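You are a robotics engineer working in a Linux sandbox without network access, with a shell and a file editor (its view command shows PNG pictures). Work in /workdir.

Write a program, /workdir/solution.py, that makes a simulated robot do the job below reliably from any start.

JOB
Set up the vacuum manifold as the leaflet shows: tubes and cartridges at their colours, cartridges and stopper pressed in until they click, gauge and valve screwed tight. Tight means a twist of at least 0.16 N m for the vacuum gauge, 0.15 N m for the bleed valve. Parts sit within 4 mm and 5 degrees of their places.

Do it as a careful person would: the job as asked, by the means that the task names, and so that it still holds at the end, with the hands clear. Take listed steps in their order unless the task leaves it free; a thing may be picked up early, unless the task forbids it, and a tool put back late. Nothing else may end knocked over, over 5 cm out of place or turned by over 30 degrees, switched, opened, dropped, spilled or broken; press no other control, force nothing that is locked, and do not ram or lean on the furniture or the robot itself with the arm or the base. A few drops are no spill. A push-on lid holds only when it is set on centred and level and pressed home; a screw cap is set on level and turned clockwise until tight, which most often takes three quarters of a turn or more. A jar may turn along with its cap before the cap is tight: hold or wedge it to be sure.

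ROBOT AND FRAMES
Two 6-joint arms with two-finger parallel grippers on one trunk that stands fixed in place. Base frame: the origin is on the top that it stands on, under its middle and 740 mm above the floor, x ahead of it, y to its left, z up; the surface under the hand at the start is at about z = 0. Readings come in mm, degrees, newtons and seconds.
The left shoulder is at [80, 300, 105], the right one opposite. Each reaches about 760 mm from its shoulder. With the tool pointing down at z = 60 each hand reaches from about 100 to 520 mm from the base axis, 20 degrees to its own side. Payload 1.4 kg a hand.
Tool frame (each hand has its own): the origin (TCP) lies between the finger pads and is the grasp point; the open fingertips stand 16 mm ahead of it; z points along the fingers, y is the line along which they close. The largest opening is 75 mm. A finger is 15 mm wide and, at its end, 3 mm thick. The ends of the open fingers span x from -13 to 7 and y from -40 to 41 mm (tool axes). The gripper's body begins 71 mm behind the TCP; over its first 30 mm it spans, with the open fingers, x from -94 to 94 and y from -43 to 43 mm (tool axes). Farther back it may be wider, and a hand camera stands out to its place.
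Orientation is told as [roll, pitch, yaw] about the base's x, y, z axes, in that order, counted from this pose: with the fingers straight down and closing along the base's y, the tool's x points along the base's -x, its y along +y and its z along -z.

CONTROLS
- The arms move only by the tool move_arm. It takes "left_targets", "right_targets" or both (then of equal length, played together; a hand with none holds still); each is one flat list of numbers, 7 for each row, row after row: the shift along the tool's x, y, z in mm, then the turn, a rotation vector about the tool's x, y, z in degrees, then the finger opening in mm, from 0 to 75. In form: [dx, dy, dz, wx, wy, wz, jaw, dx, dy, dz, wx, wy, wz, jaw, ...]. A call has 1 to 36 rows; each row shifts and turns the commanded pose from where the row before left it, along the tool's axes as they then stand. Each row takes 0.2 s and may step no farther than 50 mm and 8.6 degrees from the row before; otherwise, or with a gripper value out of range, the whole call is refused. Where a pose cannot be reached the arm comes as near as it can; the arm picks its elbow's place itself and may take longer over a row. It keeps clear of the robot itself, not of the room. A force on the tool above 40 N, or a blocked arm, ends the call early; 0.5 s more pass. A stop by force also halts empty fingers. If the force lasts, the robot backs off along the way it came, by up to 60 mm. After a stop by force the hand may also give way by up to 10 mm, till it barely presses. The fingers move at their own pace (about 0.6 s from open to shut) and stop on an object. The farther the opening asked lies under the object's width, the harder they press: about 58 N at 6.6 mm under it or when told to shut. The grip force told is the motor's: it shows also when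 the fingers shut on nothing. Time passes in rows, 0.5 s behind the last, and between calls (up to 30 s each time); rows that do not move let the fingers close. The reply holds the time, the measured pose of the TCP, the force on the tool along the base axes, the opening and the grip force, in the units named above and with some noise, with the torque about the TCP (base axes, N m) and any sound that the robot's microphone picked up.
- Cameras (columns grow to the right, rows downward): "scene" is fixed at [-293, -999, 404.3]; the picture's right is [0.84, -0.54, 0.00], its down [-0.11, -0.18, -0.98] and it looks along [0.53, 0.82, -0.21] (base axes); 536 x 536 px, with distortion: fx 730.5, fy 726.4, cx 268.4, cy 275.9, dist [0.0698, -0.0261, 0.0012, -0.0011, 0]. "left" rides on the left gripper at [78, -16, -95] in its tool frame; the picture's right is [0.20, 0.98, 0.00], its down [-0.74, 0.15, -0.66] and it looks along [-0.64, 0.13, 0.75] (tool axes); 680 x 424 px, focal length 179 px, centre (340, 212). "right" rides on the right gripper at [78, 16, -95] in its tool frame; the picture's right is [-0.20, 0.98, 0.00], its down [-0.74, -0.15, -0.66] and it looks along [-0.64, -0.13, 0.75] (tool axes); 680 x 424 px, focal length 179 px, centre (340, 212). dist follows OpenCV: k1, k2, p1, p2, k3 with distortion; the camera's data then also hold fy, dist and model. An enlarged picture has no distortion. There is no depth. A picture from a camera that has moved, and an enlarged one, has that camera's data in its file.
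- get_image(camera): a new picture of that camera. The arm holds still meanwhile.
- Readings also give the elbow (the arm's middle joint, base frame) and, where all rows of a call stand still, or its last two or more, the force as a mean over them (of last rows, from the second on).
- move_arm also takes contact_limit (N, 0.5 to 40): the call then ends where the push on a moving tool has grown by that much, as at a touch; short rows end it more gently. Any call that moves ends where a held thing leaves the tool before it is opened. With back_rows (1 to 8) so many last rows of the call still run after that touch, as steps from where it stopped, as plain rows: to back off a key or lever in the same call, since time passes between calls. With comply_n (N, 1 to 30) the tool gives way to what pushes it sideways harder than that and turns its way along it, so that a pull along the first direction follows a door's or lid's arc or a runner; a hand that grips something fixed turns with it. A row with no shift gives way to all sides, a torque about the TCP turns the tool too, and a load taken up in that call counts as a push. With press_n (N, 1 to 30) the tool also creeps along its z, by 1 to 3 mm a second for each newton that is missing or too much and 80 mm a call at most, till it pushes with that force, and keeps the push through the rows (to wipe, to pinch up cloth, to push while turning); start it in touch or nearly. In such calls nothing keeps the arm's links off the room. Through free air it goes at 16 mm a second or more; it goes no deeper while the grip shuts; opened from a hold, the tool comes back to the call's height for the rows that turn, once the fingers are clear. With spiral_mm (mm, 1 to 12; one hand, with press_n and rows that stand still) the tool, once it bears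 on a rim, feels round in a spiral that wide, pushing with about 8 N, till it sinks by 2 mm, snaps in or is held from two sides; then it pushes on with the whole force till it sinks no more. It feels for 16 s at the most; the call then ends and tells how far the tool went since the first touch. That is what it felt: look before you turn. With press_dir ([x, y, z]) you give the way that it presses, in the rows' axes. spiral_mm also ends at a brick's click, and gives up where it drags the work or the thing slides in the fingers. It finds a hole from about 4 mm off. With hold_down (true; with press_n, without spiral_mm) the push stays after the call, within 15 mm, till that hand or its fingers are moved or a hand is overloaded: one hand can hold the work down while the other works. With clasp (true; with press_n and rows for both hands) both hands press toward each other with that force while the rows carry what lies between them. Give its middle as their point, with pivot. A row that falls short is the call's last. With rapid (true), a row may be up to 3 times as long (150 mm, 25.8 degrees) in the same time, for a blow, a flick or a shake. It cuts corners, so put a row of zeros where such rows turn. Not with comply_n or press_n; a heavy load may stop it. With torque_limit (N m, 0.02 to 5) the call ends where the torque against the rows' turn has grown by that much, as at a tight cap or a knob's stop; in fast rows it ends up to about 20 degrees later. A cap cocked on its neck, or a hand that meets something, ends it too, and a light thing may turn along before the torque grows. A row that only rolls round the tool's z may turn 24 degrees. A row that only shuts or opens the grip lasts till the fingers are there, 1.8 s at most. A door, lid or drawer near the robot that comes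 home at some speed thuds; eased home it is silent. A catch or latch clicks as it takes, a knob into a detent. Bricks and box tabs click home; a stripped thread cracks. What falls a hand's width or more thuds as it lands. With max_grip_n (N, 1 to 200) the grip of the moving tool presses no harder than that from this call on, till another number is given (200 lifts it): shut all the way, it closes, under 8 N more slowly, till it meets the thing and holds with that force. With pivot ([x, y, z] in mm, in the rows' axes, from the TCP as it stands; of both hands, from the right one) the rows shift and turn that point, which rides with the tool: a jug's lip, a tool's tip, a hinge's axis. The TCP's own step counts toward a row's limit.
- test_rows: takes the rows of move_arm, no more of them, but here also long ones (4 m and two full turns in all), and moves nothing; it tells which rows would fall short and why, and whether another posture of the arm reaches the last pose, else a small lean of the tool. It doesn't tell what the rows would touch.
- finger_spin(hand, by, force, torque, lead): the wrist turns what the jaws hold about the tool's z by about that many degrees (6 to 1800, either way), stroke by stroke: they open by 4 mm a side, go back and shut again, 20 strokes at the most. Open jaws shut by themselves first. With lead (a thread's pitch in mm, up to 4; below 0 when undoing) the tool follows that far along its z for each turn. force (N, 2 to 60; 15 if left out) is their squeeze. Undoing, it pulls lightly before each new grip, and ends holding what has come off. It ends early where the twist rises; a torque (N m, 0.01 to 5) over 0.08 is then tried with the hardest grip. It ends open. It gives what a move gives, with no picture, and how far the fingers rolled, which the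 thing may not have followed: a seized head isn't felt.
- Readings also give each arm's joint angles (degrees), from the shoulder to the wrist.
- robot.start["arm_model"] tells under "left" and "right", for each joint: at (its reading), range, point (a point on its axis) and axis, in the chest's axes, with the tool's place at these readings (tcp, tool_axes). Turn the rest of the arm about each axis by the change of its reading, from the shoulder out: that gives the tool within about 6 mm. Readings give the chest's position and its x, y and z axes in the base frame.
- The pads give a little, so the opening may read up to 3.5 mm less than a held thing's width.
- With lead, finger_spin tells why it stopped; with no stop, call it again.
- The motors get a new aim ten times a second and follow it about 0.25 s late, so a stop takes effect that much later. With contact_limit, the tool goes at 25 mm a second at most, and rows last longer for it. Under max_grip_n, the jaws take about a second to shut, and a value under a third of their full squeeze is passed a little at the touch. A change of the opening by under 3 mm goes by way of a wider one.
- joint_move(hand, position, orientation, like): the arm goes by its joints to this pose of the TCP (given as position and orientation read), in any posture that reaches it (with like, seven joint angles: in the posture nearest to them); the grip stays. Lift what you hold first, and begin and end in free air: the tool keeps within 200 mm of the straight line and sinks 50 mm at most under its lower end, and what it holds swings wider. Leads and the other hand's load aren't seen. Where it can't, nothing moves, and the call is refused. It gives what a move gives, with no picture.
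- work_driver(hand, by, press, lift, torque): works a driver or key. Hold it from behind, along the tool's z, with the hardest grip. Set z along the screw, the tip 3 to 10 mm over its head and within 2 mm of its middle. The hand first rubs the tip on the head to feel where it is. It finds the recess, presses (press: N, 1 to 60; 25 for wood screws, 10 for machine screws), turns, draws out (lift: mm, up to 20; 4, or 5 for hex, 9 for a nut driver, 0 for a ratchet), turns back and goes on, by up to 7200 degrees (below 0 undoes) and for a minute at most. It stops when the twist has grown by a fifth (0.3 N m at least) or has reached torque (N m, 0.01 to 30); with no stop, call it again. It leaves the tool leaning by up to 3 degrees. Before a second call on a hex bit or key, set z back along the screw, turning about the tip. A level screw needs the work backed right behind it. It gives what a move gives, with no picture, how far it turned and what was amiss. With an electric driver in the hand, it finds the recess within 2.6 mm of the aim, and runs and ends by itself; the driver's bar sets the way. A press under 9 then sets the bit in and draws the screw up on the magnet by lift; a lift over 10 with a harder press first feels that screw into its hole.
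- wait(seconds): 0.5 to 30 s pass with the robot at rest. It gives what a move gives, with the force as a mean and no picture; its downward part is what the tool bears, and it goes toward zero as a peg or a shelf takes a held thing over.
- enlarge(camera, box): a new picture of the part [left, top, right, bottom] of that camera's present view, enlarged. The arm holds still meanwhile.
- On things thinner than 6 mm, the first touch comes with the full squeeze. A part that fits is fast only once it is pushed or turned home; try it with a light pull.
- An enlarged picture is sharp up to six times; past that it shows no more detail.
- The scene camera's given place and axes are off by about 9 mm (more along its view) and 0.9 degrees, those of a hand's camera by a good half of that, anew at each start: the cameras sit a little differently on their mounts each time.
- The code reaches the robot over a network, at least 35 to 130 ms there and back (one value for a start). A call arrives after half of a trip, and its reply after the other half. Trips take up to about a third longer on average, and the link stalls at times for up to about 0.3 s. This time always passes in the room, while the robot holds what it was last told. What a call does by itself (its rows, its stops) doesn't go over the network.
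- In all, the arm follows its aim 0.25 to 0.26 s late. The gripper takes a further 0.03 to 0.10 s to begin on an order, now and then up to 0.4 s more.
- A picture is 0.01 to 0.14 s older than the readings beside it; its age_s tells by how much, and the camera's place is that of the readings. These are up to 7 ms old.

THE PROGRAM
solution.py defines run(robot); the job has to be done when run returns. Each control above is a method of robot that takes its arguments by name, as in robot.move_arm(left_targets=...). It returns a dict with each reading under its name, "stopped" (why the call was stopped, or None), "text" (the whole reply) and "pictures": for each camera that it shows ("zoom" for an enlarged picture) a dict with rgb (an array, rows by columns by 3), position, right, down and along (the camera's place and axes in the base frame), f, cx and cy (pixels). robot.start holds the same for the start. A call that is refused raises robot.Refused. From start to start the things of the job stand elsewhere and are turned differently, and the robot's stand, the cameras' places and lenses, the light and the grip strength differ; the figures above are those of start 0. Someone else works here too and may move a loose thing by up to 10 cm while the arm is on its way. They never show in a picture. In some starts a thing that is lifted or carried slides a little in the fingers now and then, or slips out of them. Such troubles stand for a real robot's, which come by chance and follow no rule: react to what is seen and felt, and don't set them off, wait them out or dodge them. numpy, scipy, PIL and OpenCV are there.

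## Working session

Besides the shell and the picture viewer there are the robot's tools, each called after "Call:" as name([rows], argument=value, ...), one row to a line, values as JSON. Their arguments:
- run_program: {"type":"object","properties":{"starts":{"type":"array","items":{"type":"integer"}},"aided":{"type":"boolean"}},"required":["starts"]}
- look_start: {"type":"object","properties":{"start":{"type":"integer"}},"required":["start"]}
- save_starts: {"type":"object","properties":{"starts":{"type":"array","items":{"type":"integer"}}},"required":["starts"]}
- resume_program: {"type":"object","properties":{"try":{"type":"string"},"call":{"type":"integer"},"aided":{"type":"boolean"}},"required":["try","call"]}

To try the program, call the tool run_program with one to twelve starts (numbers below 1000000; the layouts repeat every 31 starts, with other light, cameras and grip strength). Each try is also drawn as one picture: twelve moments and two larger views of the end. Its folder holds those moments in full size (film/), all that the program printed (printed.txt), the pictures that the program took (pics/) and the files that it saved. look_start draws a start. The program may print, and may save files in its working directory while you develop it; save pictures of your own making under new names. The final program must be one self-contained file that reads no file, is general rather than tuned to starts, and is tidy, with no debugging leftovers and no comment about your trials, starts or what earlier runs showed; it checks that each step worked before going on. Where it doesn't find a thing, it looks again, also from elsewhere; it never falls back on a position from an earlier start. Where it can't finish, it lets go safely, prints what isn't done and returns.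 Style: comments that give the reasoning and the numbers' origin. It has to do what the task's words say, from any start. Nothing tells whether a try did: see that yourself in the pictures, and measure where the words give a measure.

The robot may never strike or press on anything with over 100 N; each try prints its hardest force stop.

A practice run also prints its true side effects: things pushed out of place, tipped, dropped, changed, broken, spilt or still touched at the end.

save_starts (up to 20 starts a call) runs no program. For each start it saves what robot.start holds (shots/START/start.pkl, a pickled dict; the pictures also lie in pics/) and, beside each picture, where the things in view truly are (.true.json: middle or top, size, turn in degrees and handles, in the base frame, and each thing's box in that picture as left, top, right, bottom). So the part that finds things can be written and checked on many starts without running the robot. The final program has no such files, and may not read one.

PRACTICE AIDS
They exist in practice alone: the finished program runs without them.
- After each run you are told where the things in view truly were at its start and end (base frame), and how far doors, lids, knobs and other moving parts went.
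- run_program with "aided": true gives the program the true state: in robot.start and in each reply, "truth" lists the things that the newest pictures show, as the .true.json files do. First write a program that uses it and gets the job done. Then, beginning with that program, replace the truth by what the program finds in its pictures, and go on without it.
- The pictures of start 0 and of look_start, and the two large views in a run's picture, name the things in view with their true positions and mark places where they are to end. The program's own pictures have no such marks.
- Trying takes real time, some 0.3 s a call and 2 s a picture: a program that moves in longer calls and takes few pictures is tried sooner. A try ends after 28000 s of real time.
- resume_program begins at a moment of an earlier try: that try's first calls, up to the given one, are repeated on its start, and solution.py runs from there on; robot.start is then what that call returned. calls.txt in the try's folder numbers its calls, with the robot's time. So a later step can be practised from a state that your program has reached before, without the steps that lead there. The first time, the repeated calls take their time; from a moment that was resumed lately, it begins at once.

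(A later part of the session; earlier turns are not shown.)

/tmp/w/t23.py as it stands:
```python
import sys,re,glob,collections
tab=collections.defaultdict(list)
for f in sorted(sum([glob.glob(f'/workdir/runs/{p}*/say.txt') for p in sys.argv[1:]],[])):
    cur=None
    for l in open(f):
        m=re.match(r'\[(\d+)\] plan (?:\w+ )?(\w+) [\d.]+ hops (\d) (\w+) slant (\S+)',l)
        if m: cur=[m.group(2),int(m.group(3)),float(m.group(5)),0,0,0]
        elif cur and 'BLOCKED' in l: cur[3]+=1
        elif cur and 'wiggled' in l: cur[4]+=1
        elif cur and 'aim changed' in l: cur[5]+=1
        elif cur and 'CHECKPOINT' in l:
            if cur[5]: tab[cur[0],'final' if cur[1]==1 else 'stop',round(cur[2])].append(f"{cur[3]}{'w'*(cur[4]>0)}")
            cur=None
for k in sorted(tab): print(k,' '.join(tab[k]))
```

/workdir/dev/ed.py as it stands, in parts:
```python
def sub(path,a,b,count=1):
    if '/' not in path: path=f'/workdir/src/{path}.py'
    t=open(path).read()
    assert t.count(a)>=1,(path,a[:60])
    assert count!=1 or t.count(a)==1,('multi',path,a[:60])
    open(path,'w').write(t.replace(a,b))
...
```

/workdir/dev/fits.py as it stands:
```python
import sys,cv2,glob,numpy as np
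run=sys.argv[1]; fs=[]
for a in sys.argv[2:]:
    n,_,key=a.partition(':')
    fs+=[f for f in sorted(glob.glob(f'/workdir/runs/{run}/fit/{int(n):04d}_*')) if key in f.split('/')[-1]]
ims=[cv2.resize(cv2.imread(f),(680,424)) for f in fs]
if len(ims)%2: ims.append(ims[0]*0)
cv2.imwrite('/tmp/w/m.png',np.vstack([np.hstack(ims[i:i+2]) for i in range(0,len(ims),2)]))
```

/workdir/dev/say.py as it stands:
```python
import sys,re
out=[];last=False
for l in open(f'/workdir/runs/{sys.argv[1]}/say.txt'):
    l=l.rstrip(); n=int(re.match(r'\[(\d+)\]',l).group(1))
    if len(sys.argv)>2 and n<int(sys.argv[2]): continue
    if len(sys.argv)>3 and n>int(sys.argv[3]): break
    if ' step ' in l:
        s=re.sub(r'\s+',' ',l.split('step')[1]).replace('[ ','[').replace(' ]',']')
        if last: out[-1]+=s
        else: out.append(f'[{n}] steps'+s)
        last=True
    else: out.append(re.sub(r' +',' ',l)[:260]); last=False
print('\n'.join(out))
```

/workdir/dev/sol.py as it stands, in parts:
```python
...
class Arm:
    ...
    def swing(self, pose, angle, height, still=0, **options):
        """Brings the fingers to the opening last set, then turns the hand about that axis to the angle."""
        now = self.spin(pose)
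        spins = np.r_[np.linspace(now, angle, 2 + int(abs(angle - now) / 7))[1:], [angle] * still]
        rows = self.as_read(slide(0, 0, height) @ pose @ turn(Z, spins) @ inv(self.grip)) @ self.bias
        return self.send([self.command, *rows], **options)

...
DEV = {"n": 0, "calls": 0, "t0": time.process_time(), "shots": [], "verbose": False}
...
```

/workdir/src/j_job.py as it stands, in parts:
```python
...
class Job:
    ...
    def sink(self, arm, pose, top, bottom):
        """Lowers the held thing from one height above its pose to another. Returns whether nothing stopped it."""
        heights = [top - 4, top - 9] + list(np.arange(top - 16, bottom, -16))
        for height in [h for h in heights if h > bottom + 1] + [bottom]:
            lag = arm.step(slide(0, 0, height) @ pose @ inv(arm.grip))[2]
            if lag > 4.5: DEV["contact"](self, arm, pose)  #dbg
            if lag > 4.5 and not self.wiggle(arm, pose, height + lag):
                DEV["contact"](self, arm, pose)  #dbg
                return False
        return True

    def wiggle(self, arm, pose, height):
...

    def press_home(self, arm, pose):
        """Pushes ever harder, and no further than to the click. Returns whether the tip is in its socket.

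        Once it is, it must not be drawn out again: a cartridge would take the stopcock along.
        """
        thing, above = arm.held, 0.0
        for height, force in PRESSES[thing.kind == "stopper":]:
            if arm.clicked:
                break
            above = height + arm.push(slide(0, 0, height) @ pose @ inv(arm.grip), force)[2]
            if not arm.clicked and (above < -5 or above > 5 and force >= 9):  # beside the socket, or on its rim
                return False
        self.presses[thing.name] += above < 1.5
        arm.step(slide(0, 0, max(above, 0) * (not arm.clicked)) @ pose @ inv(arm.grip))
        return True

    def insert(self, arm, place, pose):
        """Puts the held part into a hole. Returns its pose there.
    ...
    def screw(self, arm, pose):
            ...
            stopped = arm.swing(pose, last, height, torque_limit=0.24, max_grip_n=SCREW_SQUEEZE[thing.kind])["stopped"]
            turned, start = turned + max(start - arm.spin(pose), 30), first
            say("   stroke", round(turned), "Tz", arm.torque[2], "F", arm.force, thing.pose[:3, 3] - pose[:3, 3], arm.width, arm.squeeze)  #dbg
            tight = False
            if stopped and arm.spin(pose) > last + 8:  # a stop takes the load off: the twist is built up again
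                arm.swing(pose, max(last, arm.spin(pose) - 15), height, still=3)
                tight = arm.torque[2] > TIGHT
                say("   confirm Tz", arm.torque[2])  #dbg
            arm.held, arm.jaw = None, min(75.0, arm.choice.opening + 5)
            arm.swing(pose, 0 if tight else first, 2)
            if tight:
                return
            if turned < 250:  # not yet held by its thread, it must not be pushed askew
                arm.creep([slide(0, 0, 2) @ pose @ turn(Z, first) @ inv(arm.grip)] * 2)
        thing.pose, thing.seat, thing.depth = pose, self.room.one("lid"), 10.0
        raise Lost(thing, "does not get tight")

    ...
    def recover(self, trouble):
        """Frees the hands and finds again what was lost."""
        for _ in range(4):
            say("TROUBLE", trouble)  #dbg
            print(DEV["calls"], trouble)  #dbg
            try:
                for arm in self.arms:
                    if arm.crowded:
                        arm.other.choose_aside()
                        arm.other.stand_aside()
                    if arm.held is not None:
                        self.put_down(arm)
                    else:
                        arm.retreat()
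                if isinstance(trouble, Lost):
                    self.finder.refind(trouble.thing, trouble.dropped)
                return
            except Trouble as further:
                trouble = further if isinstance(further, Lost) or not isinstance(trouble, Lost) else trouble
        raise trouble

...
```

```bash
cd /workdir; python3 dev/say.py 041_start3 950 975 | grep -v CHECKP | cut -c1-170 | head -30; echo ....; python3 dev/say.py 041_start3 1060 1112 | grep -v "CHECKP\|residual" | cut -c1-170 | head -48; echo ....; python3 dev/say.py 041_start3 1258 1290 | grep -v "CHECKP\|residual" | cut -c1-150 | head -50
```

```text
[950] steps [0.7 1.6 0.2] [0.2 0.1 -0.3]
[952] fit 297 held yellow cartridge g0.90 n119 p0.00 [312.2 259.3 170.1]
[952] grip changed [ 0.1 -0. 0.1] [0. 0. 0.1] t 0.0 tip [ 0. 0.1 -0. ]
[952] fit 297 aim lid g1.00 n127 p0.00 [331.5 206.5 114.5]
[952] aim changed [-0.2 -1.1 -0.4]
[952] fit 297 aim stopcock g0.00 n0 p0.00 [312.7 257.5 112.5]
[952] socket changed [ 0.2 -0. -0.9]
[953] steps [-0.1 0. 0.4] [0.1 0.2 -1.] [0.8 -0.2 1.8]
[956] push 2 [1. 1.6 1. ] [-0.5 -0.7 6.8] False
[957] [1365s l ] F [-1.5 1. 4.6] T [-0.01, 0.02, -0.02] e [ 7. 3.2 10.3] [ 1.6 -3.6 0.7] w 14.4 heard: snap
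[957] push 3 [ 1.5 1.4 -0.3] [-1.5 1. 4.6] True
[958] steps [1.7 1.5 2.2]
[961] fit 298 lid g0.95 n251 p0.00 [331.9 206.8 114.9]
[961] residual 2.4
[962] fit 299 yellow cartridge g0.41 n218 p0.00 [311.9 257. 154.1]
[962] TROUBLE the yellow cartridge does not show where it was left
[964] fit 300 lid g0.99 n289 p0.00 [331.2 208.4 114.6]
[964] residual 6.0
[966] fit 301 lid g0.98 n240 p0.00 [331.5 208.9 115. ]
[966] residual 4.0
[967] fit 302 yellow cartridge g0.53 n265 p0.79 [311.7 258.2 152.6]
[967] moved by [-0.9 0.6 -1.8] tilt 1.9
[967] plan red cartridge 16.6 hops 2 left slant 115 w 15.5 24.5 first 0.6
[969] fit 303 red cartridge g0.90 n288 p0.69 [384.1 -86.9 8.6]
[969] moved by [0.9 2.2 1.6] tilt 1.1
[970] steps [0.2 -0.8 1.3] [-0. 0.7 -2.] [0.5 0.1 -0.7] [-0.4 0.4 -0.1] [0.9 -0.4 1.7]
[975] closed 14.4 of 15.5 grip 33.4
....
[1060] push 6.5 [ 3.9 -5.9 3.1] [-0.4 0.7 15.7] False
[1061] push 9 [ 4.4 -7.8 2.5] [-1.1 1.5 18.3] False
[1062] push 12 [ 2. -6.7 -4.1] [-0.3 -2. 18.3] False
[1062] BLOCKED
[1064] steps [1. -0.3 0.1] [-0.9 0.7 -0.5]
[1066] fit 316 held red cartridge g0.79 n118 p0.00 [311.1 294.2 169.5]
[1066] grip changed [ 0.1 -0.1 0.1] [-0. 1.5 -0. ] t 0.0 tip [ 0.9 -0.7 -0. ]
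[1066] fit 316 aim lid g0.97 n139 p0.00 [330. 207.7 114.8]
[1066] aim changed [-1.9 0.1 -0.1]
[1066] fit 316 aim stopcock g0.00 n0 p0.00 [310.9 292.6 112.8]
[1066] socket changed [-0. -0. -0.9]
[1067] steps [-0.8 0. 0.1] [0.3 0.6 0.1] [1.8 -0.3 2.]
[1070] push 2 [ 2.6 -3.5 3.2] [0.6 1.3 5.9] False
[1071] push 3 [ 1.6 -2.1 -0.9] [-0.5 3.2 8.3] False
[1072] push 4.5 [ 3.1 -3.1 -0.3] [-0.1 0.2 9.9] False
[1073] push 6.5 [ 2.6 -4.6 -2. ] [ 0.5 0.1 12. ] False
[1074] push 9 [ 3. -5.3 -3.6] [-0.1 -1.4 16.1] False
[1075] push 12 [ 1.5 -7.2 -5.5] [-0.1 -0.3 20. ] False
[1075] BLOCKED
[1077] steps [0.5 -0.1 1.] [-0.5 0.2 -1.]
[1079] fit 317 held red cartridge g0.82 n120 p0.00 [310. 294.2 169. ]
[1079] grip changed [-0.6 0. -0.3] [-0. 0.1 -0. ] t 0.0 tip [-0.5 0.3 -0.2]
[1079] fit 317 aim lid g0.98 n137 p0.00 [330.6 208.9 114.6]
[1079] aim changed [-1.7 1.2 -0.3]
[1079] fit 317 aim stopcock g0.00 n0 p0.00 [311.1 293.7 112.6]
[1079] socket changed [-0.1 -0. -0.9]
[1080] steps [0. -0.6 0.7] [1. 1.5 -0.3] [1.2 0.3 0.8] [1.1 -0.5 2.]
[1084] push 2 [ 4. -2.8 3.4] [-0.8 -1.5 4.5] False
[1085] push 3 [ 4.9 -4.8 5.3] [-0.5 0.2 9.7] False
[1086] push 4.5 [ 2.7 -3. 0.4] [ 2.5 -0.8 10.1] False
[1087] push 6.5 [ 2.2 -4.3 -1.5] [ 0.8 -0.1 9.2] False
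[1088] push 9 [ 1.6 -4.7 -2.7] [ 2.4 0.4 15.1] False
[1089] push 12 [ 1.4 -6.3 -5.8] [-0.7 -2.3 21.3] False
[1089] BLOCKED
[1091] steps [0.2 0.3 -0.3] [-0.1 0.7 0.1]
[1093] fit 318 held red cartridge g0.77 n120 p0.00 [311.1 295.1 169.8]
[1093] grip changed [-0.4 0.1 0.1] [-0.1 0.6 -0.2] t 0.0 tip [-0. -0.3 -0.3]
[1093] fit 318 aim lid g0.97 n134 p0.00 [330.1 207.1 114.8]
[1093] aim changed [-1.8 -0.5 -0.2]
[1093] fit 318 aim stopcock g0.00 n0 p0.00 [311. 292. 112.6]
[1093] socket changed [-0. -0. -1.]
[1094] steps [0.2 1. -0.1] [-0.3 0.5 -0.4] [2. -1.6 2.2]
[1097] push 2 [ 2.5 -3.2 3.2] [ 0.4 -0.4 6.1] False
[1098] push 3 [ 0.9 -1.9 -0.9] [1.2 1.6 5.4] False
[1099] push 4.5 [ 2. -4.3 -0.5] [ 1.4 -1.8 10.5] False
[1100] push 6.5 [ 1.3 -4.9 -2.3] [ 0. -2. 9.4] False
[1101] push 9 [ 0.5 -8.2 -3.6] [-2. 0.3 13. ] False
[1102] push 12 [ 0.4 -9.4 -5.6] [ 0.4 0.1 16.1] False
....
[1258] lever [2.6 0. ] yaw -104.3
[1258] fit 367 stopcock g0.89 n102 p0.73 [311.5 292.6 114.7]
[1258] moved by [-0.3 0.6 0.7] tilt 0.2
[1260] fit 368 lid g0.99 n100 p0.00 [331. 207.7 115.2]
[1261] lever [2.6 0. ] yaw -104.1
[1261] fit 369 stopcock g0.96 n99 p0.80 [311.4 293.3 114.7]
[1261] moved by [-0.1 0.6 0. ] tilt 0.3
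[1261] REVIEW stopcock [-85.5 -19.5 -0.2] 0.1 14.3
[1262] fit 370 lid g0.99 n101 p0.00 [331.2 207.7 115. ]
[1263] lever [0. 0.] yaw -89.2
[1263] fit 371 stopcock g0.00 n0 p0.00 [312.4 189.4 113.6]
[1263] TROUBLE the stopcock does not show at its place
[1265] fit 372 lid g0.93 n348 p0.00 [331. 208.2 114.8]
[1267] fit 373 lid g0.96 n210 p0.00 [331.5 207.4 115.4]
[1268] lever [2.6 0. ] yaw -88.8
[1268] fit 374 stopcock g0.95 n102 p0.50 [312. 190.5 114.7]
[1268] moved by [-0. 0.5 0.5] tilt 0.1
[1268] REVIEW stopcock [ 17.1 -19.3 -0.2] 0.1 -1.0
[1269] fit 375 lid g0.97 n211 p0.00 [331.5 207.4 115.5]
[1270] fit 376 stopper g0.92 n74 p1.00 [311.2 123.6 116.7]
[1270] moved by [1.6 0.9 2.1] tilt 0.9
[1270] REVIEW stopper [ 84.1 -20.4 1.8] 0.5
[1271] fit 377 lid g0.97 n210 p0.00 [331.4 207.4 115.4]
[1272] fit 378 purple cartridge g0.91 n282 p0.81 [311.5 156.5 155.4]
[1272] moved by [-0.1 -0. -0.7] tilt 0.8
[1272] REVIEW purple cartridge [ 51.1 -20. 40.5] 0.2
[1273] fit 379 lid g0.98 n210 p0.00 [331.4 207.5 115.5]
[1274] fit 380 green cartridge g0.00 n0 p0.00 [312.5 225.1 154. ]
[1274] TROUBLE the green cartridge does not show at its place
[1276] fit 381 lid g0.97 n250 p0.00 [331.4 208.3 114.5]
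[1278] fit 382 lid g1.00 n55 p0.00 [331.2 207.8 114.8]
[1279] fit 383 green cartridge g0.80 n273 p0.94 [312. 224.5 155.2]
[1279] moved by [-0.1 -0.5 0.9] tilt 0.5
[1279] REVIEW green cartridge [-16.9 -19.3 40.3] 2.2
[1279] askew 14.3
[1279] plan red cartridge 1.5 hops 1 left slant 37.5 w 20.8 29.8 first 0.6
[1281] fit 384 lid g0.95 n256 p0.00 [331.3 208. 114.7]
[1282] fit 385 red cartridge g0.89 n288 p0.95 [312.7 293. 154.1]
[1282] moved by [-0.3 -0. -0.4] tilt 0.3
[1283] steps [-0.1 0.2 -0.9] [-0. 0.3 0.] [-0.7 -0.8 1.1] [-0.4 0.5 -0.2] [0.9 -0.4 0.2]
[1288] closed 19.6 of 20.8 grip 38.1
```

```bash
cd /workdir; python3 /tmp/w/t23.py 041 2>&1 | tail -45 | cut -c1-170; python3 dev/say.py 041_start3 976 1020 | grep "plan\|SLIP\|held" | cut -c1-150;  python3 dev/fits.py 041_start3 316:held 297:held; cat /tmp/w/f1.txt /tmp/w/f2.txt
```

```text
('cartridge', 'final', -70) 0
('cartridge', 'final', -60) 0 0
('cartridge', 'final', -50) 0 0 0 0 0 0 0 0 0
('cartridge', 'final', -42) 0 0 8 0 0 0 0 0 0 0 0
('cartridge', 'final', 38) 0 0 0 0 0 0 0 0 0 0 0 0 0 0 0 0 0 0 0 0 0
('cartridge', 'final', 45) 0 0 0 0 0 0 0
('gauge', 'final', 22) 0 0 0 0
('gauge', 'final', 30) 0 0 0 0 0 0
('gauge', 'stop', -50) 0
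('gauge', 'stop', 52) 0
('stopcock', 'final', -50) 0 0 0 0 0 0 0 8w 0 0
('stopcock', 'final', -42) 0 0 0 0 0 0 0 0 0 0 1w 2w 0 0 0 0 0 0 0 0 0 0 0 0 0 0 0 0 0 0 1w 0 0 0
('stopcock', 'final', 22) 0
('stopcock', 'final', 62) 0 0 0 0 0 0
('stopcock', 'stop', -42) 0
('stopper', 'final', -50) 0
('stopper', 'final', -42) 0
('stopper', 'final', 15) 0
('stopper', 'final', 62) 0 0 0 0 0 0
('stopper', 'stop', -42) 0
('tube', 'final', 22) 0 0 0
('tube', 'final', 30) 0 0 0 0 0 0w 0 0 0 0w 0 0 0 0
('tube', 'final', 38) 0 0 0 0 0 0 0 0
('tube', 'final', 45) 0 0 0 0 0w 0 0 0 0 0 0 0w 0 0 0 0
('tube', 'final', 52) 0w 0 0w 0w 0 0 0w 0 0
('valve', 'final', 22) 0 1w 0 0
('valve', 'final', 30) 0 2w 1w
('valve', 'final', 38) 0 2w 0w
('valve', 'stop', -42) 0 0 0
('valve', 'stop', 62) 0 0
[977] fit 304 held red cartridge g0.81 n175 p0.00 [386.3 -88.9 21. ]
[979] fit 305 held red cartridge g0.79 n177 p0.00 [446.3 420.8 21.1]
[986] plan red cartridge 9.0 hops 1 left slant -42 w 15.5 24.5 first 1.1
[996] fit 308 held red cartridge g0.85 n122 p0.00 [443.2 419.1 20.6]
[998] fit 309 held red cartridge g0.85 n123 p0.00 [312.3 292.7 176. ]
[1002] fit 311 held red cartridge g0.87 n123 p0.00 [311.8 294.8 169.3]
[1015] fit 312 held red cartridge g0.85 n122 p0.00 [314.5 293.9 169.4]
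```

View /tmp/w/m.png

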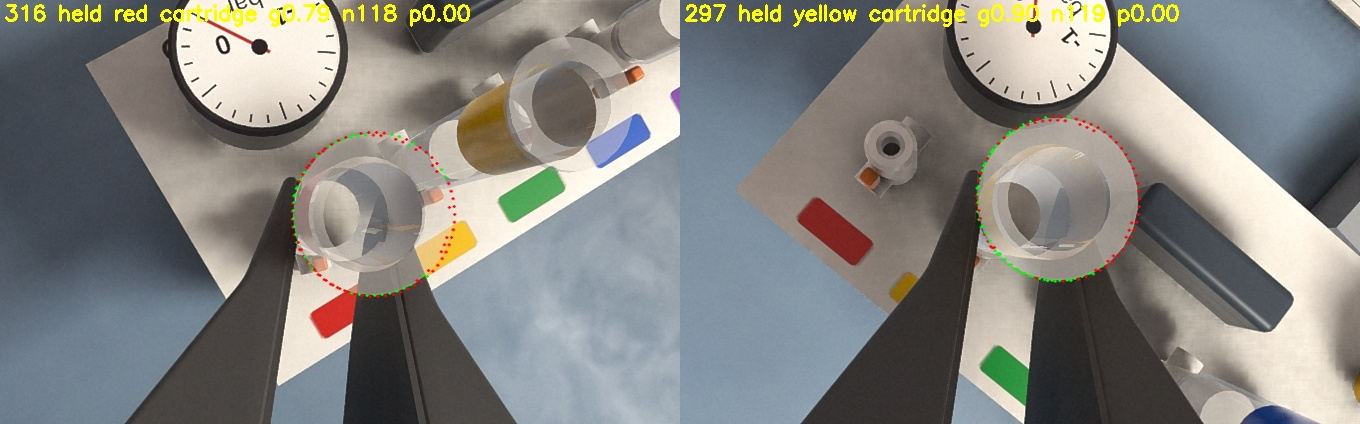

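```bash
cd /workdir; python3 - <<'E'
import sys; sys.path.insert(0,'dev')
from ed import *
sub('j_job','''            print(DEV["calls"], trouble)  #dbg
''','''            print("trying anew:", trouble)
''')
sub('j_job','''            arm.held, arm.jaw = None, min(75.0, arm.choice.opening + 5)
            arm.swing(pose, 0 if tight else first, 2)
''','''            if tight:
                print(f"the {thing.name} is tight at {arm.torque[2]:.2f} N m")
            arm.held, arm.jaw = None, min(75.0, arm.choice.opening + 5)
            arm.swing(pose, 0 if tight else first, 2)
''')
sub('j_job','''                return True
        return above''' if False else '''    def press_home(self, arm, pose):''','''    def press_home(self, arm, pose):''')
E
grep -n "def press_home" -A26 src/j_job.py; cat src/a_geo.py | sed -n 1,147p
```

```text
234:    def press_home(self, arm, pose):
235-        """Pushes ever harder, and no further than to the click. Returns whether the tip is in its socket.
236-
237-        Once it is, it must not be drawn out again: a cartridge would take the stopcock along.
238-        """
239-        thing, above = arm.held, 0.0
240-        for height, force in PRESSES[thing.kind == "stopper":]:
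241-            if arm.clicked:
242-                break
243-            above = height + arm.push(slide(0, 0, height) @ pose @ inv(arm.grip), force)[2]
244-            if not arm.clicked and (above < -5 or above > 5 and force >= 9):  # beside the socket, or on its rim
245-                return False
246-        self.presses[thing.name] += above < 1.5
247-        arm.step(slide(0, 0, max(above, 0) * (not arm.clicked)) @ pose @ inv(arm.grip))
248-        return True
249-
250-    def insert(self, arm, place, pose):
251-        """Puts the held part into a hole. Returns its pose there.
252-
253-        A picture tells well where the tip is across the sight line, and poorly where along it. So the tip
254-        comes down along that line: then it meets the hole whatever its distance from the camera.
255-        """
256-        thing, kind = arm.held, arm.held.kind
257-        mouth = place.seat.pose[2, 3] + RACK_TOP - pose[2, 3] if place.seat.kind == "rack" else place.depth
258-        sight = (arm.tool @ arm.eye)[:3, 3] - thing.pose[:3, 3]
259-        toward = unit(sight * (1, 1, 0))
260-        slope = toward * min(norm(sight[:2]) / max(sight[2], 1), 0.6) * (kind != "tube") + Z
"""Sets up the vacuum manifold: rack, tubes, lid, gauge, valve, stopcocks, stopper, cartridges.

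Everything is found with the two hand cameras, by fitting outlines of the parts to the pictures.
The large parts double as landmarks from which the errors of the arms' readings are estimated.
Lengths are mm, angles degrees, poses 4x4 matrices in the base frame.
"""
import collections
import contextlib
import copy
import heapq
import itertools
import math

import cv2
import numpy as np
from scipy import ndimage
from scipy.spatial import ConvexHull
from scipy.spatial.transform import Rotation

cv2.setNumThreads(1)

# ---------------------------------------------------------------------------------------------
# Geometry. Most helpers also take stacks of poses.

X, Y, Z = np.eye(3)
EYE = np.eye(4)
norm = np.linalg.norm


def vec(*values):
    return np.array(values, float)


def unit(v):
    return v / np.maximum(norm(v, axis=-1, keepdims=True), 1e-12)


def frame(rotation, position):
    pose = np.zeros(np.broadcast_shapes(np.shape(rotation)[:-2], np.shape(position)[:-1]) + (4, 4))
    pose[..., :3, :3], pose[..., :3, 3], pose[..., 3, 3] = rotation, position, 1
    return pose


def slide(*offset):
    """Translation, by a vector or by three numbers."""
    return frame(np.eye(3), offset[0] if len(offset) == 1 else offset)


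def turn(axis, angle, centre=None):
    """Rotation about a unit axis through the origin or the given centre."""
    k, a = np.cross(np.eye(3), axis), np.radians(angle)[..., None, None]
    pose = frame(np.eye(3) + np.sin(a) * k + (1 - np.cos(a)) * (k @ k), np.zeros(3))
    return pose if centre is None else slide(centre) @ pose @ slide(-centre)


def inv(pose):
    back = np.swapaxes(pose[..., :3, :3], -1, -2)
    return frame(back, -(back @ pose[..., :3, 3:])[..., 0])


def put(pose, points):
    """One point or a list of points, carried by a pose."""
    points = np.asarray(points, float)
    if points.ndim == 1:
        return pose[..., :3, :3] @ points + pose[..., :3, 3]
    return points @ np.swapaxes(pose[..., :3, :3], -1, -2) + pose[..., None, :3, 3]


def exp6(x):
    """Pose from a shift and a rotation vector (radians)."""
    return frame(Rotation.from_rotvec(np.array(x, float)[..., 3:]).as_matrix(), x[..., :3])


def log6(pose):
    return np.concatenate([pose[..., :3, 3], Rotation.from_matrix(pose[..., :3, :3]).as_rotvec()], -1)


def adjoint(pose):
    """Carries small motions (shift, rotation) from the pose's own frame to the outer one."""
    out, r = np.zeros(pose.shape[:-2] + (6, 6)), pose[..., :3, :3]
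    out[..., :3, :3] = out[..., 3:, 3:] = r
    out[..., :3, 3:] = np.cross(pose[..., :3, 3:], r, axis=-2)
    return out


def sigmas(*values):
    """Three lengths and three angles as a vector in mm and radians."""
    return np.r_[values[:3], np.radians(values[3:])]


def angle_between(a, b):
    return np.degrees(np.arccos(np.clip((unit(a) * unit(b)).sum(-1), -1, 1)))


def wrap(angle):
    return (angle + 180) % 360 - 180


def heading(v):
    return math.degrees(math.atan2(v[1], v[0]))


def upright(x, y, z, yaw):
    return slide(x, y, z) @ turn(Z, yaw)


def levelled(pose, z):
    """The upright pose at height z that is nearest to the given one."""
    return upright(pose[0, 3], pose[1, 3], z, heading(pose[:3, 0]))


def align(a, b):
    """The smallest rotation that takes direction a to direction b."""
    return turn(unit(np.cross(a, b)), angle_between(a, b))


def between(a, b, count):
    """Poses on the straight way from a (left out) to b."""
    t = np.arange(1, count + 1)[:, None] / count
    spin = Rotation.from_rotvec(t * log6(inv(a) @ b)[3:]).as_matrix()
    return frame(a[:3, :3] @ spin, a[:3, 3] + t * (b[:3, 3] - a[:3, 3]))


def distance(a, b):
    """How far apart two poses are: mm, degrees."""
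    x = log6(inv(a) @ b)
    return norm(x[..., :3], axis=-1), np.degrees(norm(x[..., 3:], axis=-1))


def corners(lo, hi):
    return np.array(list(itertools.product(*zip(lo, hi))), float)


def hull(points):
    """Outward planes (normal, offset) of the convex hull."""
    return np.unique(ConvexHull(points).equations.round(5), axis=0)


def hidden(points, eye, solids, shrink=0.25):
    """Which points have one of the convex solids between them and the eye."""
    out = np.zeros(len(points), bool)
    for planes in solids:
        a = points @ planes[:, :3].T + planes[:, 3] + shrink
        b = (eye - points) @ planes[:, :3].T
        t = -a / np.where(abs(b) < 1e-9, 1e-9, b)
        out |= np.maximum(np.where(b < 0, t, 0).max(1), 0) < np.minimum(np.where(b >= 0, t, 1).min(1), 1)
    return out
```

```bash
cd /workdir; sed -n 192,222p src/a_geo.py; sed -n 1,78p src/b_vision.py; sed -n 107,172p src/b_vision.py;  sed -n 200,316p src/b_vision.py; cat src/d_calib.py; cat /tmp/w/f1.txt /tmp/w/f2.txt
```

```text
    out = np.hypot(w[..., 0], w[..., 1]) - 20 - WRIST * np.cos(pitch)
    up = w[..., 2] + WRIST * np.sin(pitch)
    length = math.hypot(FOREARM, FOREARM_RISE)
    cosine = (out ** 2 + up ** 2 - UPPER_ARM ** 2 - length ** 2) / (2 * UPPER_ARM * length)
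    bend = np.arccos(np.where(abs(cosine) <= 1, cosine, np.nan))
    shoulder = np.arctan2(out, up) - np.arctan2(length * np.sin(bend), UPPER_ARM + length * np.cos(bend))
    elbow = bend + math.atan2(FOREARM_RISE, FOREARM)
    return np.degrees(np.stack([-side * swing, shoulder, elbow, pitch - shoulder - elbow + np.pi / 2,
                                side * np.arcsin(np.clip(r[..., 1, 0], -1, 1)) + np.pi / 2,
                                -side * np.arctan2(-r[..., 1, 2], r[..., 1, 1])], -1))


def margin(q):
    """Degrees to the nearest joint limit.

    The elbow also keeps off its stretched position (13.8), and the wrist off the first joint's axis.
    """
    low = np.maximum(JOINT_LOW, vec(-148, -88, 22, -88, 12, -118))
    high = np.minimum(JOINT_HIGH, vec(173, 118, 175, 88, 168, 118))
    a, b, c = np.radians(np.moveaxis(np.cumsum(q[..., 1:4], -1), -1, 0))
    out = 20 + UPPER_ARM * np.sin(a) + FOREARM * np.sin(b) - FOREARM_RISE * np.cos(b) + WRIST * np.sin(c)
    return np.nan_to_num(np.minimum(np.minimum(q - low, high - q).min(-1), (out - 55) / 3), nan=-99)


def nominal_camera(side):
    """Pose of the hand's camera in the tool frame, from the robot's description."""
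    u, _, v = np.linalg.svd(np.array([[0.203 * side, 0.9792, 0], [-0.7384, 0.153 * side, -0.6568],
                                      [-0.6432, 0.1332 * side, 0.7541]]).T)
    return frame(u @ v, (78.3, -16.3 * side, -94.7))
# ---------------------------------------------------------------------------------------------
# Pictures and the fitting of outlines

COLOURS = ("red", "yellow", "green", "blue", "purple")  # from left to right in the leaflet

# Hue, its tolerance and the least saturation of each paint. The table has the blue bands' hue
# at less than half their saturation.
PAINTS = {"red": (0, 11, 0.45), "orange": (22, 9, 0.45), "yellow": (42, 13, 0.5), "green": (137, 30, 0.35),
          "blue": (219, 14, 0.6), "purple": (272, 24, 0.35)}


class Shot:
    """A picture, white-balanced, with its camera and the layers that are derived from it."""

    def __init__(self, picture, gains):
        self.rgb, self.gains, self.f = picture["rgb"], gains, picture["f"]
        self.centre = vec(picture["cx"], picture["cy"]) - 0.5
        self.size = vec(*self.rgb.shape[1::-1])
        u, _, v = np.linalg.svd(np.array([picture["right"], picture["down"], picture["along"]]).T)
        self.read = frame(u @ v, picture["position"])
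        self.cam = self.read
        self.screens = []  # convex solids, in the camera's frame, that hide what lies behind them
        self.robot = self.known = False  # masks of the robot, and of the things that were known to be there
        self.pale = 1.0  # the share of their saturation that paints keep; less behind clear plastic
        self.cache = {}

    def pixels(self, local):
        return self.centre + self.f * local[..., :2] / np.maximum(local[..., 2:], 1)

    def project(self, points):
        return self.pixels(put(inv(self.cam), points))

    def inside(self, uv, border=0):
        return (uv >= border).all(-1) & (uv < self.size - 1 - border).all(-1)

    def sees(self, points, border=0):
        local = put(inv(self.cam), points)
        return (local[:, 2] > 20) & self.inside(self.pixels(local), border) & ~hidden(
            local, np.zeros(3), self.screens, -1.0)

    def on_plane(self, uv, z):
        """Where the sight lines through the pixels meet the height z."""
        flat = (np.asarray(uv, float) - self.centre) / self.f
        rays = np.concatenate([flat, np.ones_like(flat[..., :1])], -1) @ self.cam[:3, :3].T
        return self.cam[:3, 3] + rays * (z - self.cam[2, 3]) / np.minimum(rays[..., 2:], -1e-3)

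    def sample(self, layer, uv):
        ij = np.clip(np.rint(uv), 0, self.size - 1).astype(int)
        return layer[ij[..., 1], ij[..., 0]]

    def cached(self, key, make):
        if key not in self.cache:
            self.cache[key] = make()
        return self.cache[key]

    @property
    def image(self):
        return self.cached("image", lambda: cv2.GaussianBlur(self.rgb * self.gains.astype("f"), (0, 0), 0.7))

    @property
    def hsv(self):
        return self.cached("hsv", lambda: cv2.cvtColor(self.image + 4, cv2.COLOR_RGB2HSV))

    @property
    def blueness(self):
        """About 0.3 on the table, in its shadows too, and 0 on what is grey."""
        return self.cached("blueness", lambda: np.log((self.image[..., 2] + 4) / (self.image[..., 0] + 4)))

    @property
    def shade(self):
        """Brightness relative to the table nearby, which takes out exposure and broad shadows."""
        def make():
            grey = self.image.mean(2) + 4
            table = self.mask("table")[::8, ::8].astype("f")
            total = cv2.GaussianBlur(table * grey[::8, ::8], (0, 0), 5) + 0.02 * np.median(grey)
            return grey / cv2.resize(total / (cv2.GaussianBlur(table, (0, 0), 5) + 0.02), grey.shape[::-1])
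        return self.cached("shade", make)

    def edge_maps(self, name, step, faint=0.06):
        """Edge evidence (0..1) in eight directions, at every step-th pixel."""
        def make():
            small = cv2.resize(cv2.GaussianBlur(self.layer(name), (0, 0), 0.4 * step), None,
                               fx=1 / step, fy=1 / step, interpolation=cv2.INTER_AREA)
            gx, gy = (cv2.Sobel(np.log(small + 25), -1, a, 1 - a, scale=0.25) for a in (1, 0))
            xx, yy, xy = (gx * gx).mean(2), (gy * gy).mean(2), (gx * gy).mean(2)
            energy = xx + yy + 1e-12
            strength, maps = energy / (energy + faint ** 2), []
            for a in np.arange(8) * np.pi / 4:
                m = strength * np.maximum(((xx - yy) * math.cos(a) + 2 * xy * math.sin(a)) / energy, 0) ** 2
                maps.append(0.5 * cv2.dilate(m, np.ones((3, 3), "u1")) + 0.5 * cv2.GaussianBlur(m, (0, 0), 0.8))
            return np.array(maps)
        return self.cached((name, step, faint), make)

    def blobs(self, paint, least, without=None):
        """Centres and areas of the patches of a paint."""
        mask = self.mask(paint) if without is None else self.mask(paint) & ~without
        _, _, stats, centres = cv2.connectedComponentsWithStats(mask.astype("u1"))
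        keep = 1 + np.flatnonzero(stats[1:, 4] >= least)
        return centres[keep], stats[keep, 4]


class Model:
    """A thing's shape, built from boxes and cones: edges to fit, paints to check, room that it takes."""

    def __init__(self, gap, layer="rgb", faint=2.0):
        self.gap, self.layer, self.faint = gap, layer, faint
        self.small = (0.0, 0.0)  # blur and ribs make it look smaller than it is: by what share, and the spread of that
        self.points, self.tangents, self.cones, self.bowls = [], [], [], []
        self.pieces, self.solids = [], []  # corners of each convex piece; planes of the opaque ones
        self.contour = [] if layer == "rgb" else self.solids  # solids of which only the outer contour shows
        self.bulk = []  # (frame, half sizes, corner radius) of each piece, for clearances
        self.paints = []  # (points, their normals, paint, weight)

    def line(self, a, b, trim=0.8):
        a, b = vec(*a), vec(*b)
        length = norm(b - a)
        trim = min(trim, length / 4)
        steps = np.linspace(trim, length - trim, max(2, int(length / self.gap)))
        self.points.append(a + steps[:, None] * unit(b - a))
        self.tangents.append(np.tile(unit(b - a), (len(steps), 1)))

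    def rectangle(self, x, y, z, length, width, trim=2.0):
        ends = [(x + a * length / 2, y + b * width / 2, z) for a, b in ((-1, -1), (1, -1), (1, 1), (-1, 1))]
        for a, b in zip(ends, ends[1:] + ends[:1]):
            self.line(a, b, trim)

    def ring(self, place, z, radius):
        a = np.linspace(0, 2 * np.pi, max(10, int(6.3 * radius / self.gap)), endpoint=False)
        self.points.append(put(place, np.c_[radius * np.cos(a), radius * np.sin(a), 0 * a + z]))
        self.tangents.append(np.c_[-np.sin(a), np.cos(a), 0 * a] @ place[:3, :3].T)

    def piece(self, points, opaque):
        self.pieces.append(points)
        if opaque:
            self.solids.append(hull(points))

    def box(self, lo, hi, edges=True, opaque=True):
        lo, hi, ends = vec(*lo), vec(*hi), corners(lo, hi)
        self.piece(ends, opaque)
        self.bulk.append((slide((lo + hi) / 2), (hi - lo) / 2, 0.0))
        for i, k in itertools.product(range(8), (1, 2, 4)):
            if edges and not i & k and norm(ends[i] - ends[i | k]) > 5:
                self.line(ends[i], ends[i | k], 2)

                z = z0 + (z1 - z0) * (np.arange(count) + 0.5) / count
                for a in math.atan2(e[1], e[0]) + vec(1, -1) * math.acos(cosine):
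                    out = vec(math.cos(a), math.sin(a), 0)
                    points.append(put(place, np.outer(r0 + slope * (z - z0), out) + np.outer(z, Z)))
                    tangents.append(np.tile(place[:3, :3] @ unit(slope * out + Z), (count, 1)))
        for centre, radius in self.bowls:  # lower halves of balls
            ray, a = unit(eye - centre), np.linspace(0, 2 * np.pi, int(14 * radius / self.gap))[:, None]
            out = np.cos(a) * unit(np.cross(ray, Z)) + np.sin(a) * unit(np.cross(ray, np.cross(ray, Z)))
            points.append((centre + radius * out)[out[:, 2] < 0])
            tangents.append(np.cross(ray, out)[out[:, 2] < 0])
        points, tangents = np.vstack(points), np.vstack(tangents)
        seen = ~hidden(2 * points - eye, eye, self.contour) if self.contour else ~hidden(points, eye, self.solids)
        return points[seen], tangents[seen]


def outline(model, shot, pose):
    """The model's visible edge points: in its own frame, in pixels, and their normals in the picture."""
    local = inv(shot.cam) @ pose
    points, tangents = model.edges(inv(local)[:3, 3])
    ahead = put(local, points)
    uv = shot.pixels(ahead)
    along = shot.pixels(ahead + 0.1 * tangents @ local[:3, :3].T) - uv
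    keep = (ahead[:, 2] > 20) & shot.inside(uv, 3) & (norm(along, axis=1) * ahead[:, 2] > 0.02 * shot.f)
    keep[keep] = ~hidden(ahead[keep], np.zeros(3), shot.screens, -1.0)
    along = unit(along[keep])
    return points[keep], uv[keep], np.c_[along[:, 1], -along[:, 0]]


def snap(image, uv, normals, reach):
    """For each point, the offset along its normal of the best edge within reach px, and its strength."""
    step = 0.5 if reach < 5 else 1.0
    offsets, across = np.arange(-reach - 2, reach + 2.01, step), np.c_[-normals[:, 1], normals[:, 0]]
    profile = 0
    for side in (-1.5, 0, 1.5):
        at = ((uv + side * across)[:, None] + offsets[:, None] * normals[:, None]).astype("f")
        profile = profile + cv2.remap(image, at[..., 0], at[..., 1], cv2.INTER_LINEAR,
                                      borderMode=cv2.BORDER_REPLICATE) / 3
    k = int(1 / step)
    slope, offsets = norm(profile[:, 2 * k:] - profile[:, :-2 * k], axis=2) / 3.46, offsets[k:-k]
    peak = (slope[:, 1:-1] >= slope[:, 2:]) & (slope[:, 1:-1] > slope[:, :-2])
    score = np.where(peak, np.sqrt(slope[:, 1:-1]) * np.exp(-(offsets[1:-1] / reach) ** 2), 0)
    best, rows = score.argmax(1) + 1, np.arange(len(uv))
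    a, b, c = slope[rows, best - 1], slope[rows, best], slope[rows, best + 1]
    fine = np.clip(0.5 * (a - c) / np.minimum(a - 2 * b + c, -1e-6), -0.5, 0.5)
    return offsets[best] + step * fine, np.where(score.max(1) > 0, b, 0)


def shifted(model, shot, pose, reach, step=2):
    """(score, pose) after the shift across the picture, within reach px, that best meets the edges."""
    points, uv, normals = outline(model, shot, pose)
    if len(points) < 10:
        return 0.0, pose
    k = int(reach / step) + 1
    maps = np.pad(shot.edge_maps(model.layer, step), ((0, 0), (k + 1, k + 1), (k + 1, k + 1)))
    directions = np.rint(np.arctan2(normals[:, 1], normals[:, 0]) * 8 / np.pi).astype(int) % 8
    total = np.zeros((2 * k + 1, 2 * k + 1), "f")
    for d, (u, v) in zip(directions, np.rint((uv + 0.5) / step - 0.5).astype(int) + 1):
        total += maps[d, v:v + 2 * k + 1, u:u + 2 * k + 1]
    v, u = np.unravel_index(total.argmax(), total.shape)
    depth = np.median(put(inv(shot.cam) @ pose, points)[:, 2])
    return total.max() / len(points), slide(shot.cam[:3, :3] @ vec(u - k, v - k, 0) * step * depth / shot.f) @ pose


class Fit:
    """A fitted pose, its edge points in view, which of them meet an edge, and its information."""

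    def __init__(self, pose, points=np.zeros((0, 3)), met=np.zeros(0, bool), information=None):
        self.pose, self.points, self.met, self.information = pose, points, met, information
        self.count, self.good = len(met), met.sum() / max(len(met), 1)

    @property
    def tip(self):
        """The share of the points at a slim part's tip that meet an edge."""
        at_tip = self.points[:, 2] < 3.5
        return self.met[at_tip].sum() / max(at_tip.sum(), 5)


def refine(model, shots, pose, prior, spread, axes=None, reaches=(8, 6, 4, 3, 2, 2)):
    """Robust least-squares fit of the outline to the pictures.

    The pose is drawn toward prior, with the given spread along and about the frame axes.
    """
    carry = adjoint(inv(prior) @ (prior if axes is None else axes)) * spread
    # What looks smaller seems to be farther away; that share of the fit is taken back at the end.
    ray, (small, unsure) = np.r_[-put(inv(prior), shots[0].cam[:3, 3]), 0, 0, 0], model.small
    ray[2] += getattr(model, "length", 0) / 2
    stiffness = np.linalg.inv(carry @ carry.T + unsure ** 2 * np.outer(ray, ray))
    prior, pose = prior @ exp6(small * ray), pose @ exp6(small * ray)
    for reach in reaches:
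        rows, gaps, strengths, seen = [], [], [], []
        for shot in shots:
            points, uv, normals = outline(model, shot, pose)
            if len(points):
                gap, strength = snap(shot.layer(model.layer), uv, normals, reach)
                local = inv(shot.cam) @ pose
                p = put(local, points)
                pull = (np.c_[normals, -(normals * p[:, :2]).sum(1) / p[:, 2]] * shot.f / p[:, 2:]) @ local[:3, :3]
                rows.append(np.c_[pull, np.cross(points, pull)])
                gaps.append(gap)
                strengths.append(strength)
                seen.append(points)
        if sum(map(len, gaps)) < 10:
            return Fit(pose)
        rows, gaps, strengths = np.vstack(rows), np.concatenate(gaps), np.concatenate(strengths)
        trust = strengths ** 2 / (strengths ** 2 + 4 * model.faint ** 2) / max(1, 0.15 * reach ** 2)
        x, away = np.zeros(6), log6(inv(prior) @ pose)
        for scale in reach * vec(1, 0.6, 0.35, 0.25):
            weighted = rows.T * trust / (1 + ((gaps - rows @ x) / scale) ** 2) ** 2
            information = weighted @ rows + stiffness
            x = np.linalg.solve(information, weighted @ gaps - stiffness @ away)
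        pose = pose @ exp6(x)
    tolerance = np.maximum(1, (0.3 if model.layer == "rgb" else 0.6) * norm(rows[:, :3], axis=1))  # px
    met = (abs(gaps - rows @ x) < tolerance) & (strengths > model.faint)
    small += unsure ** 2 * ray @ stiffness @ log6(inv(prior) @ pose)
    return Fit(pose @ exp6(-small * ray), np.vstack(seen), met, information)


# ---------------------------------------------------------------------------------------------
# Calibration. The readings come from the motors, so the cameras truly lie up to a centimetre and
# some degrees off. The error is modelled per arm as: an offset of each joint, a give of each
# joint under the arm's weight, a shift and tilt of the base and a shift and turn of the camera.

JOINT_OFFSETS, GIVE, BASE, MOUNT, ARM_TERMS = slice(0, 6), slice(6, 10), slice(10, 15), slice(15, 21), 21
# Expected values and spreads; the gives (degrees per N m, joints 2 to 5) were measured on the arm.
ARM_MEAN = np.r_[np.zeros(6), 0.05, 0.05, 0.26, 0.53, np.zeros(11)]
ARM_SPREAD = np.r_[1.5, 1.5, 1.5, 1.5, 1.5, 2.5, 0.03, 0.03, 0.06, 0.1, 6, 6, 5, np.radians([0.8, 0.8]),
                   sigmas(5, 5, 6, 0.5, 0.5, 0.5)]
# Mass (kg) of each link from the upper arm on, and its middle in the link's frame.
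MASSES = [(1.47, (0, 0, 132)), (0.98, (122, 0, 30)), (0.47, (59, 0, 35)), (0.40, (15, 0, 0)), (0.75, (81, 0, -6))]
ARM_NOISE = sigmas(0.3, 0.3, 0.3, 0.05, 0.05, 0.05)  # what this model leaves unexplained at the camera


def weight_torques(side, frames):
    """Torque (N m) of the arm's weight about each joint."""
    torques = np.zeros(frames[0].shape[:-2] + (6,))
    for j, axis in enumerate(joint_axes(side)):
        for k, (mass, middle) in enumerate(MASSES, 1):
            if k >= j:
                lever = put(frames[k], middle) - frames[j][..., :3, 3]
                torques[..., j] += mass * 9.81e-3 * (np.cross(lever, -Z) * (frames[j][..., :3, :3] @ axis)).sum(-1)
    return torques


def correction(side, terms, q, slopes=False):
    """The motion that takes the hand from where it is read to where it is.

    With slopes, also its derivatives by the first 15 terms, as small motions in the base frame.
    """
    frames = links(side, q)
    torques = weight_torques(side, frames)
    offsets = terms[JOINT_OFFSETS] + np.r_[0, terms[GIVE], 0] * torques
    offsets[..., 4:] += 0.06 * np.tanh(torques[..., 4:] / 0.03)  # backlash of the two small motors
    foot = slide(arm_base(side) * (1, 1, 0))
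    base = foot @ exp6(np.r_[terms[BASE], 0]) @ inv(foot)
    true = [base @ f for f in links(side, q + offsets)]
    motion = true[6] @ inv(frames[6])
    if not slopes:
        return motion
    joints = np.stack([adjoint(f)[..., 3:] @ np.radians(a) for f, a in zip(true, joint_axes(side))], -1)
    standing = np.broadcast_to(adjoint(foot)[:, :5], joints.shape[:-1] + (5,))
    return motion, np.concatenate([joints, joints[..., 1:5] * torques[..., None, 1:5], standing], -1)


class Calibration:
    """Least-squares estimate of both arms' errors and of where the landmarks stand."""

    def __init__(self):
        self.terms = {1: ARM_MEAN.copy(), -1: ARM_MEAN.copy()}
        self.places, self.heights, self.sightings = [], [], []

    def camera(self, side, q, read):
        terms = self.terms[side]
        return correction(side, terms, q) @ read @ exp6(terms[MOUNT])

    def landmark(self, pose, z):
        """Registers a thing that stands upright at about the height z; returns its number."""
        self.places.append(levelled(pose, z))
        self.heights.append(z)
        return len(self.places) - 1

    def add(self, shot, number, fit):
        seen = inv(shot.cam) @ fit.pose
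        spread = adjoint(inv(seen)) * ARM_NOISE
        weight = np.linalg.inv(np.linalg.cholesky(np.linalg.inv(fit.information) + spread @ spread.T))
        self.sightings.append((shot.side, shot.q, shot.read, number, seen, weight))

    def solve(self, rounds=3):
        """Returns each sighting's remaining error in standard deviations. Large ones count less."""
        sides, qs, reads, numbers, seen, weights = map(np.array, zip(*self.sightings))
        count = 2 * ARM_TERMS + 4 * len(self.places)
        errors = np.zeros(len(sides))
        for step in range(rounds):
            places = np.array(self.places)[numbers]
            rows, gaps = np.zeros((len(sides), 6, count)), np.zeros((len(sides), 6))
            for first, side in ((0, 1), (ARM_TERMS, -1)):
                mine = np.flatnonzero(sides == side)
                if len(mine):
                    motion, slopes = correction(side, self.terms[side], qs[mine], slopes=True)
                    camera = motion @ reads[mine] @ exp6(self.terms[side][MOUNT])
                    gaps[mine] = log6(inv(camera @ seen[mine]) @ places[mine])
                    rows[mine, :, first:first + ARM_TERMS] = adjoint(inv(places[mine])) @ np.concatenate(
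                        [slopes, adjoint(camera)], -1)
            for k, axis in enumerate((0, 1, 2, 5)):
                rows[np.arange(len(sides)), axis, 2 * ARM_TERMS + 4 * numbers + k] = -1
            rows, gaps = (weights @ rows).reshape(-1, count), (weights @ gaps[..., None]).ravel()
            # A landmark is free on the table; its height is known to about half a millimetre.
            spread = np.r_[ARM_SPREAD, ARM_SPREAD, np.tile((100, 100, 0.5, 1), len(self.places))]
            away = np.concatenate([self.terms[1] - ARM_MEAN, self.terms[-1] - ARM_MEAN]
                                  + [(0, 0, p[2, 3] - z, 0) for p, z in zip(self.places, self.heights)])
            for _ in range(3):
                trusted = rows.T * np.repeat(1 / (1 + (errors / 5) ** 2), 6)
                x = np.linalg.solve(trusted @ rows + np.diag(spread ** -2), trusted @ gaps - away / spread ** 2)
                errors = norm((gaps - rows @ x).reshape(-1, 6), axis=1)
            self.terms[1] += x[:ARM_TERMS]
            self.terms[-1] += x[ARM_TERMS:2 * ARM_TERMS]
            for i, (dx, dy, dz, spin) in enumerate(x[2 * ARM_TERMS:].reshape(-1, 4)):
                self.places[i] = self.places[i] @ upright(dx, dy, dz, math.degrees(spin))
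        return errors
```

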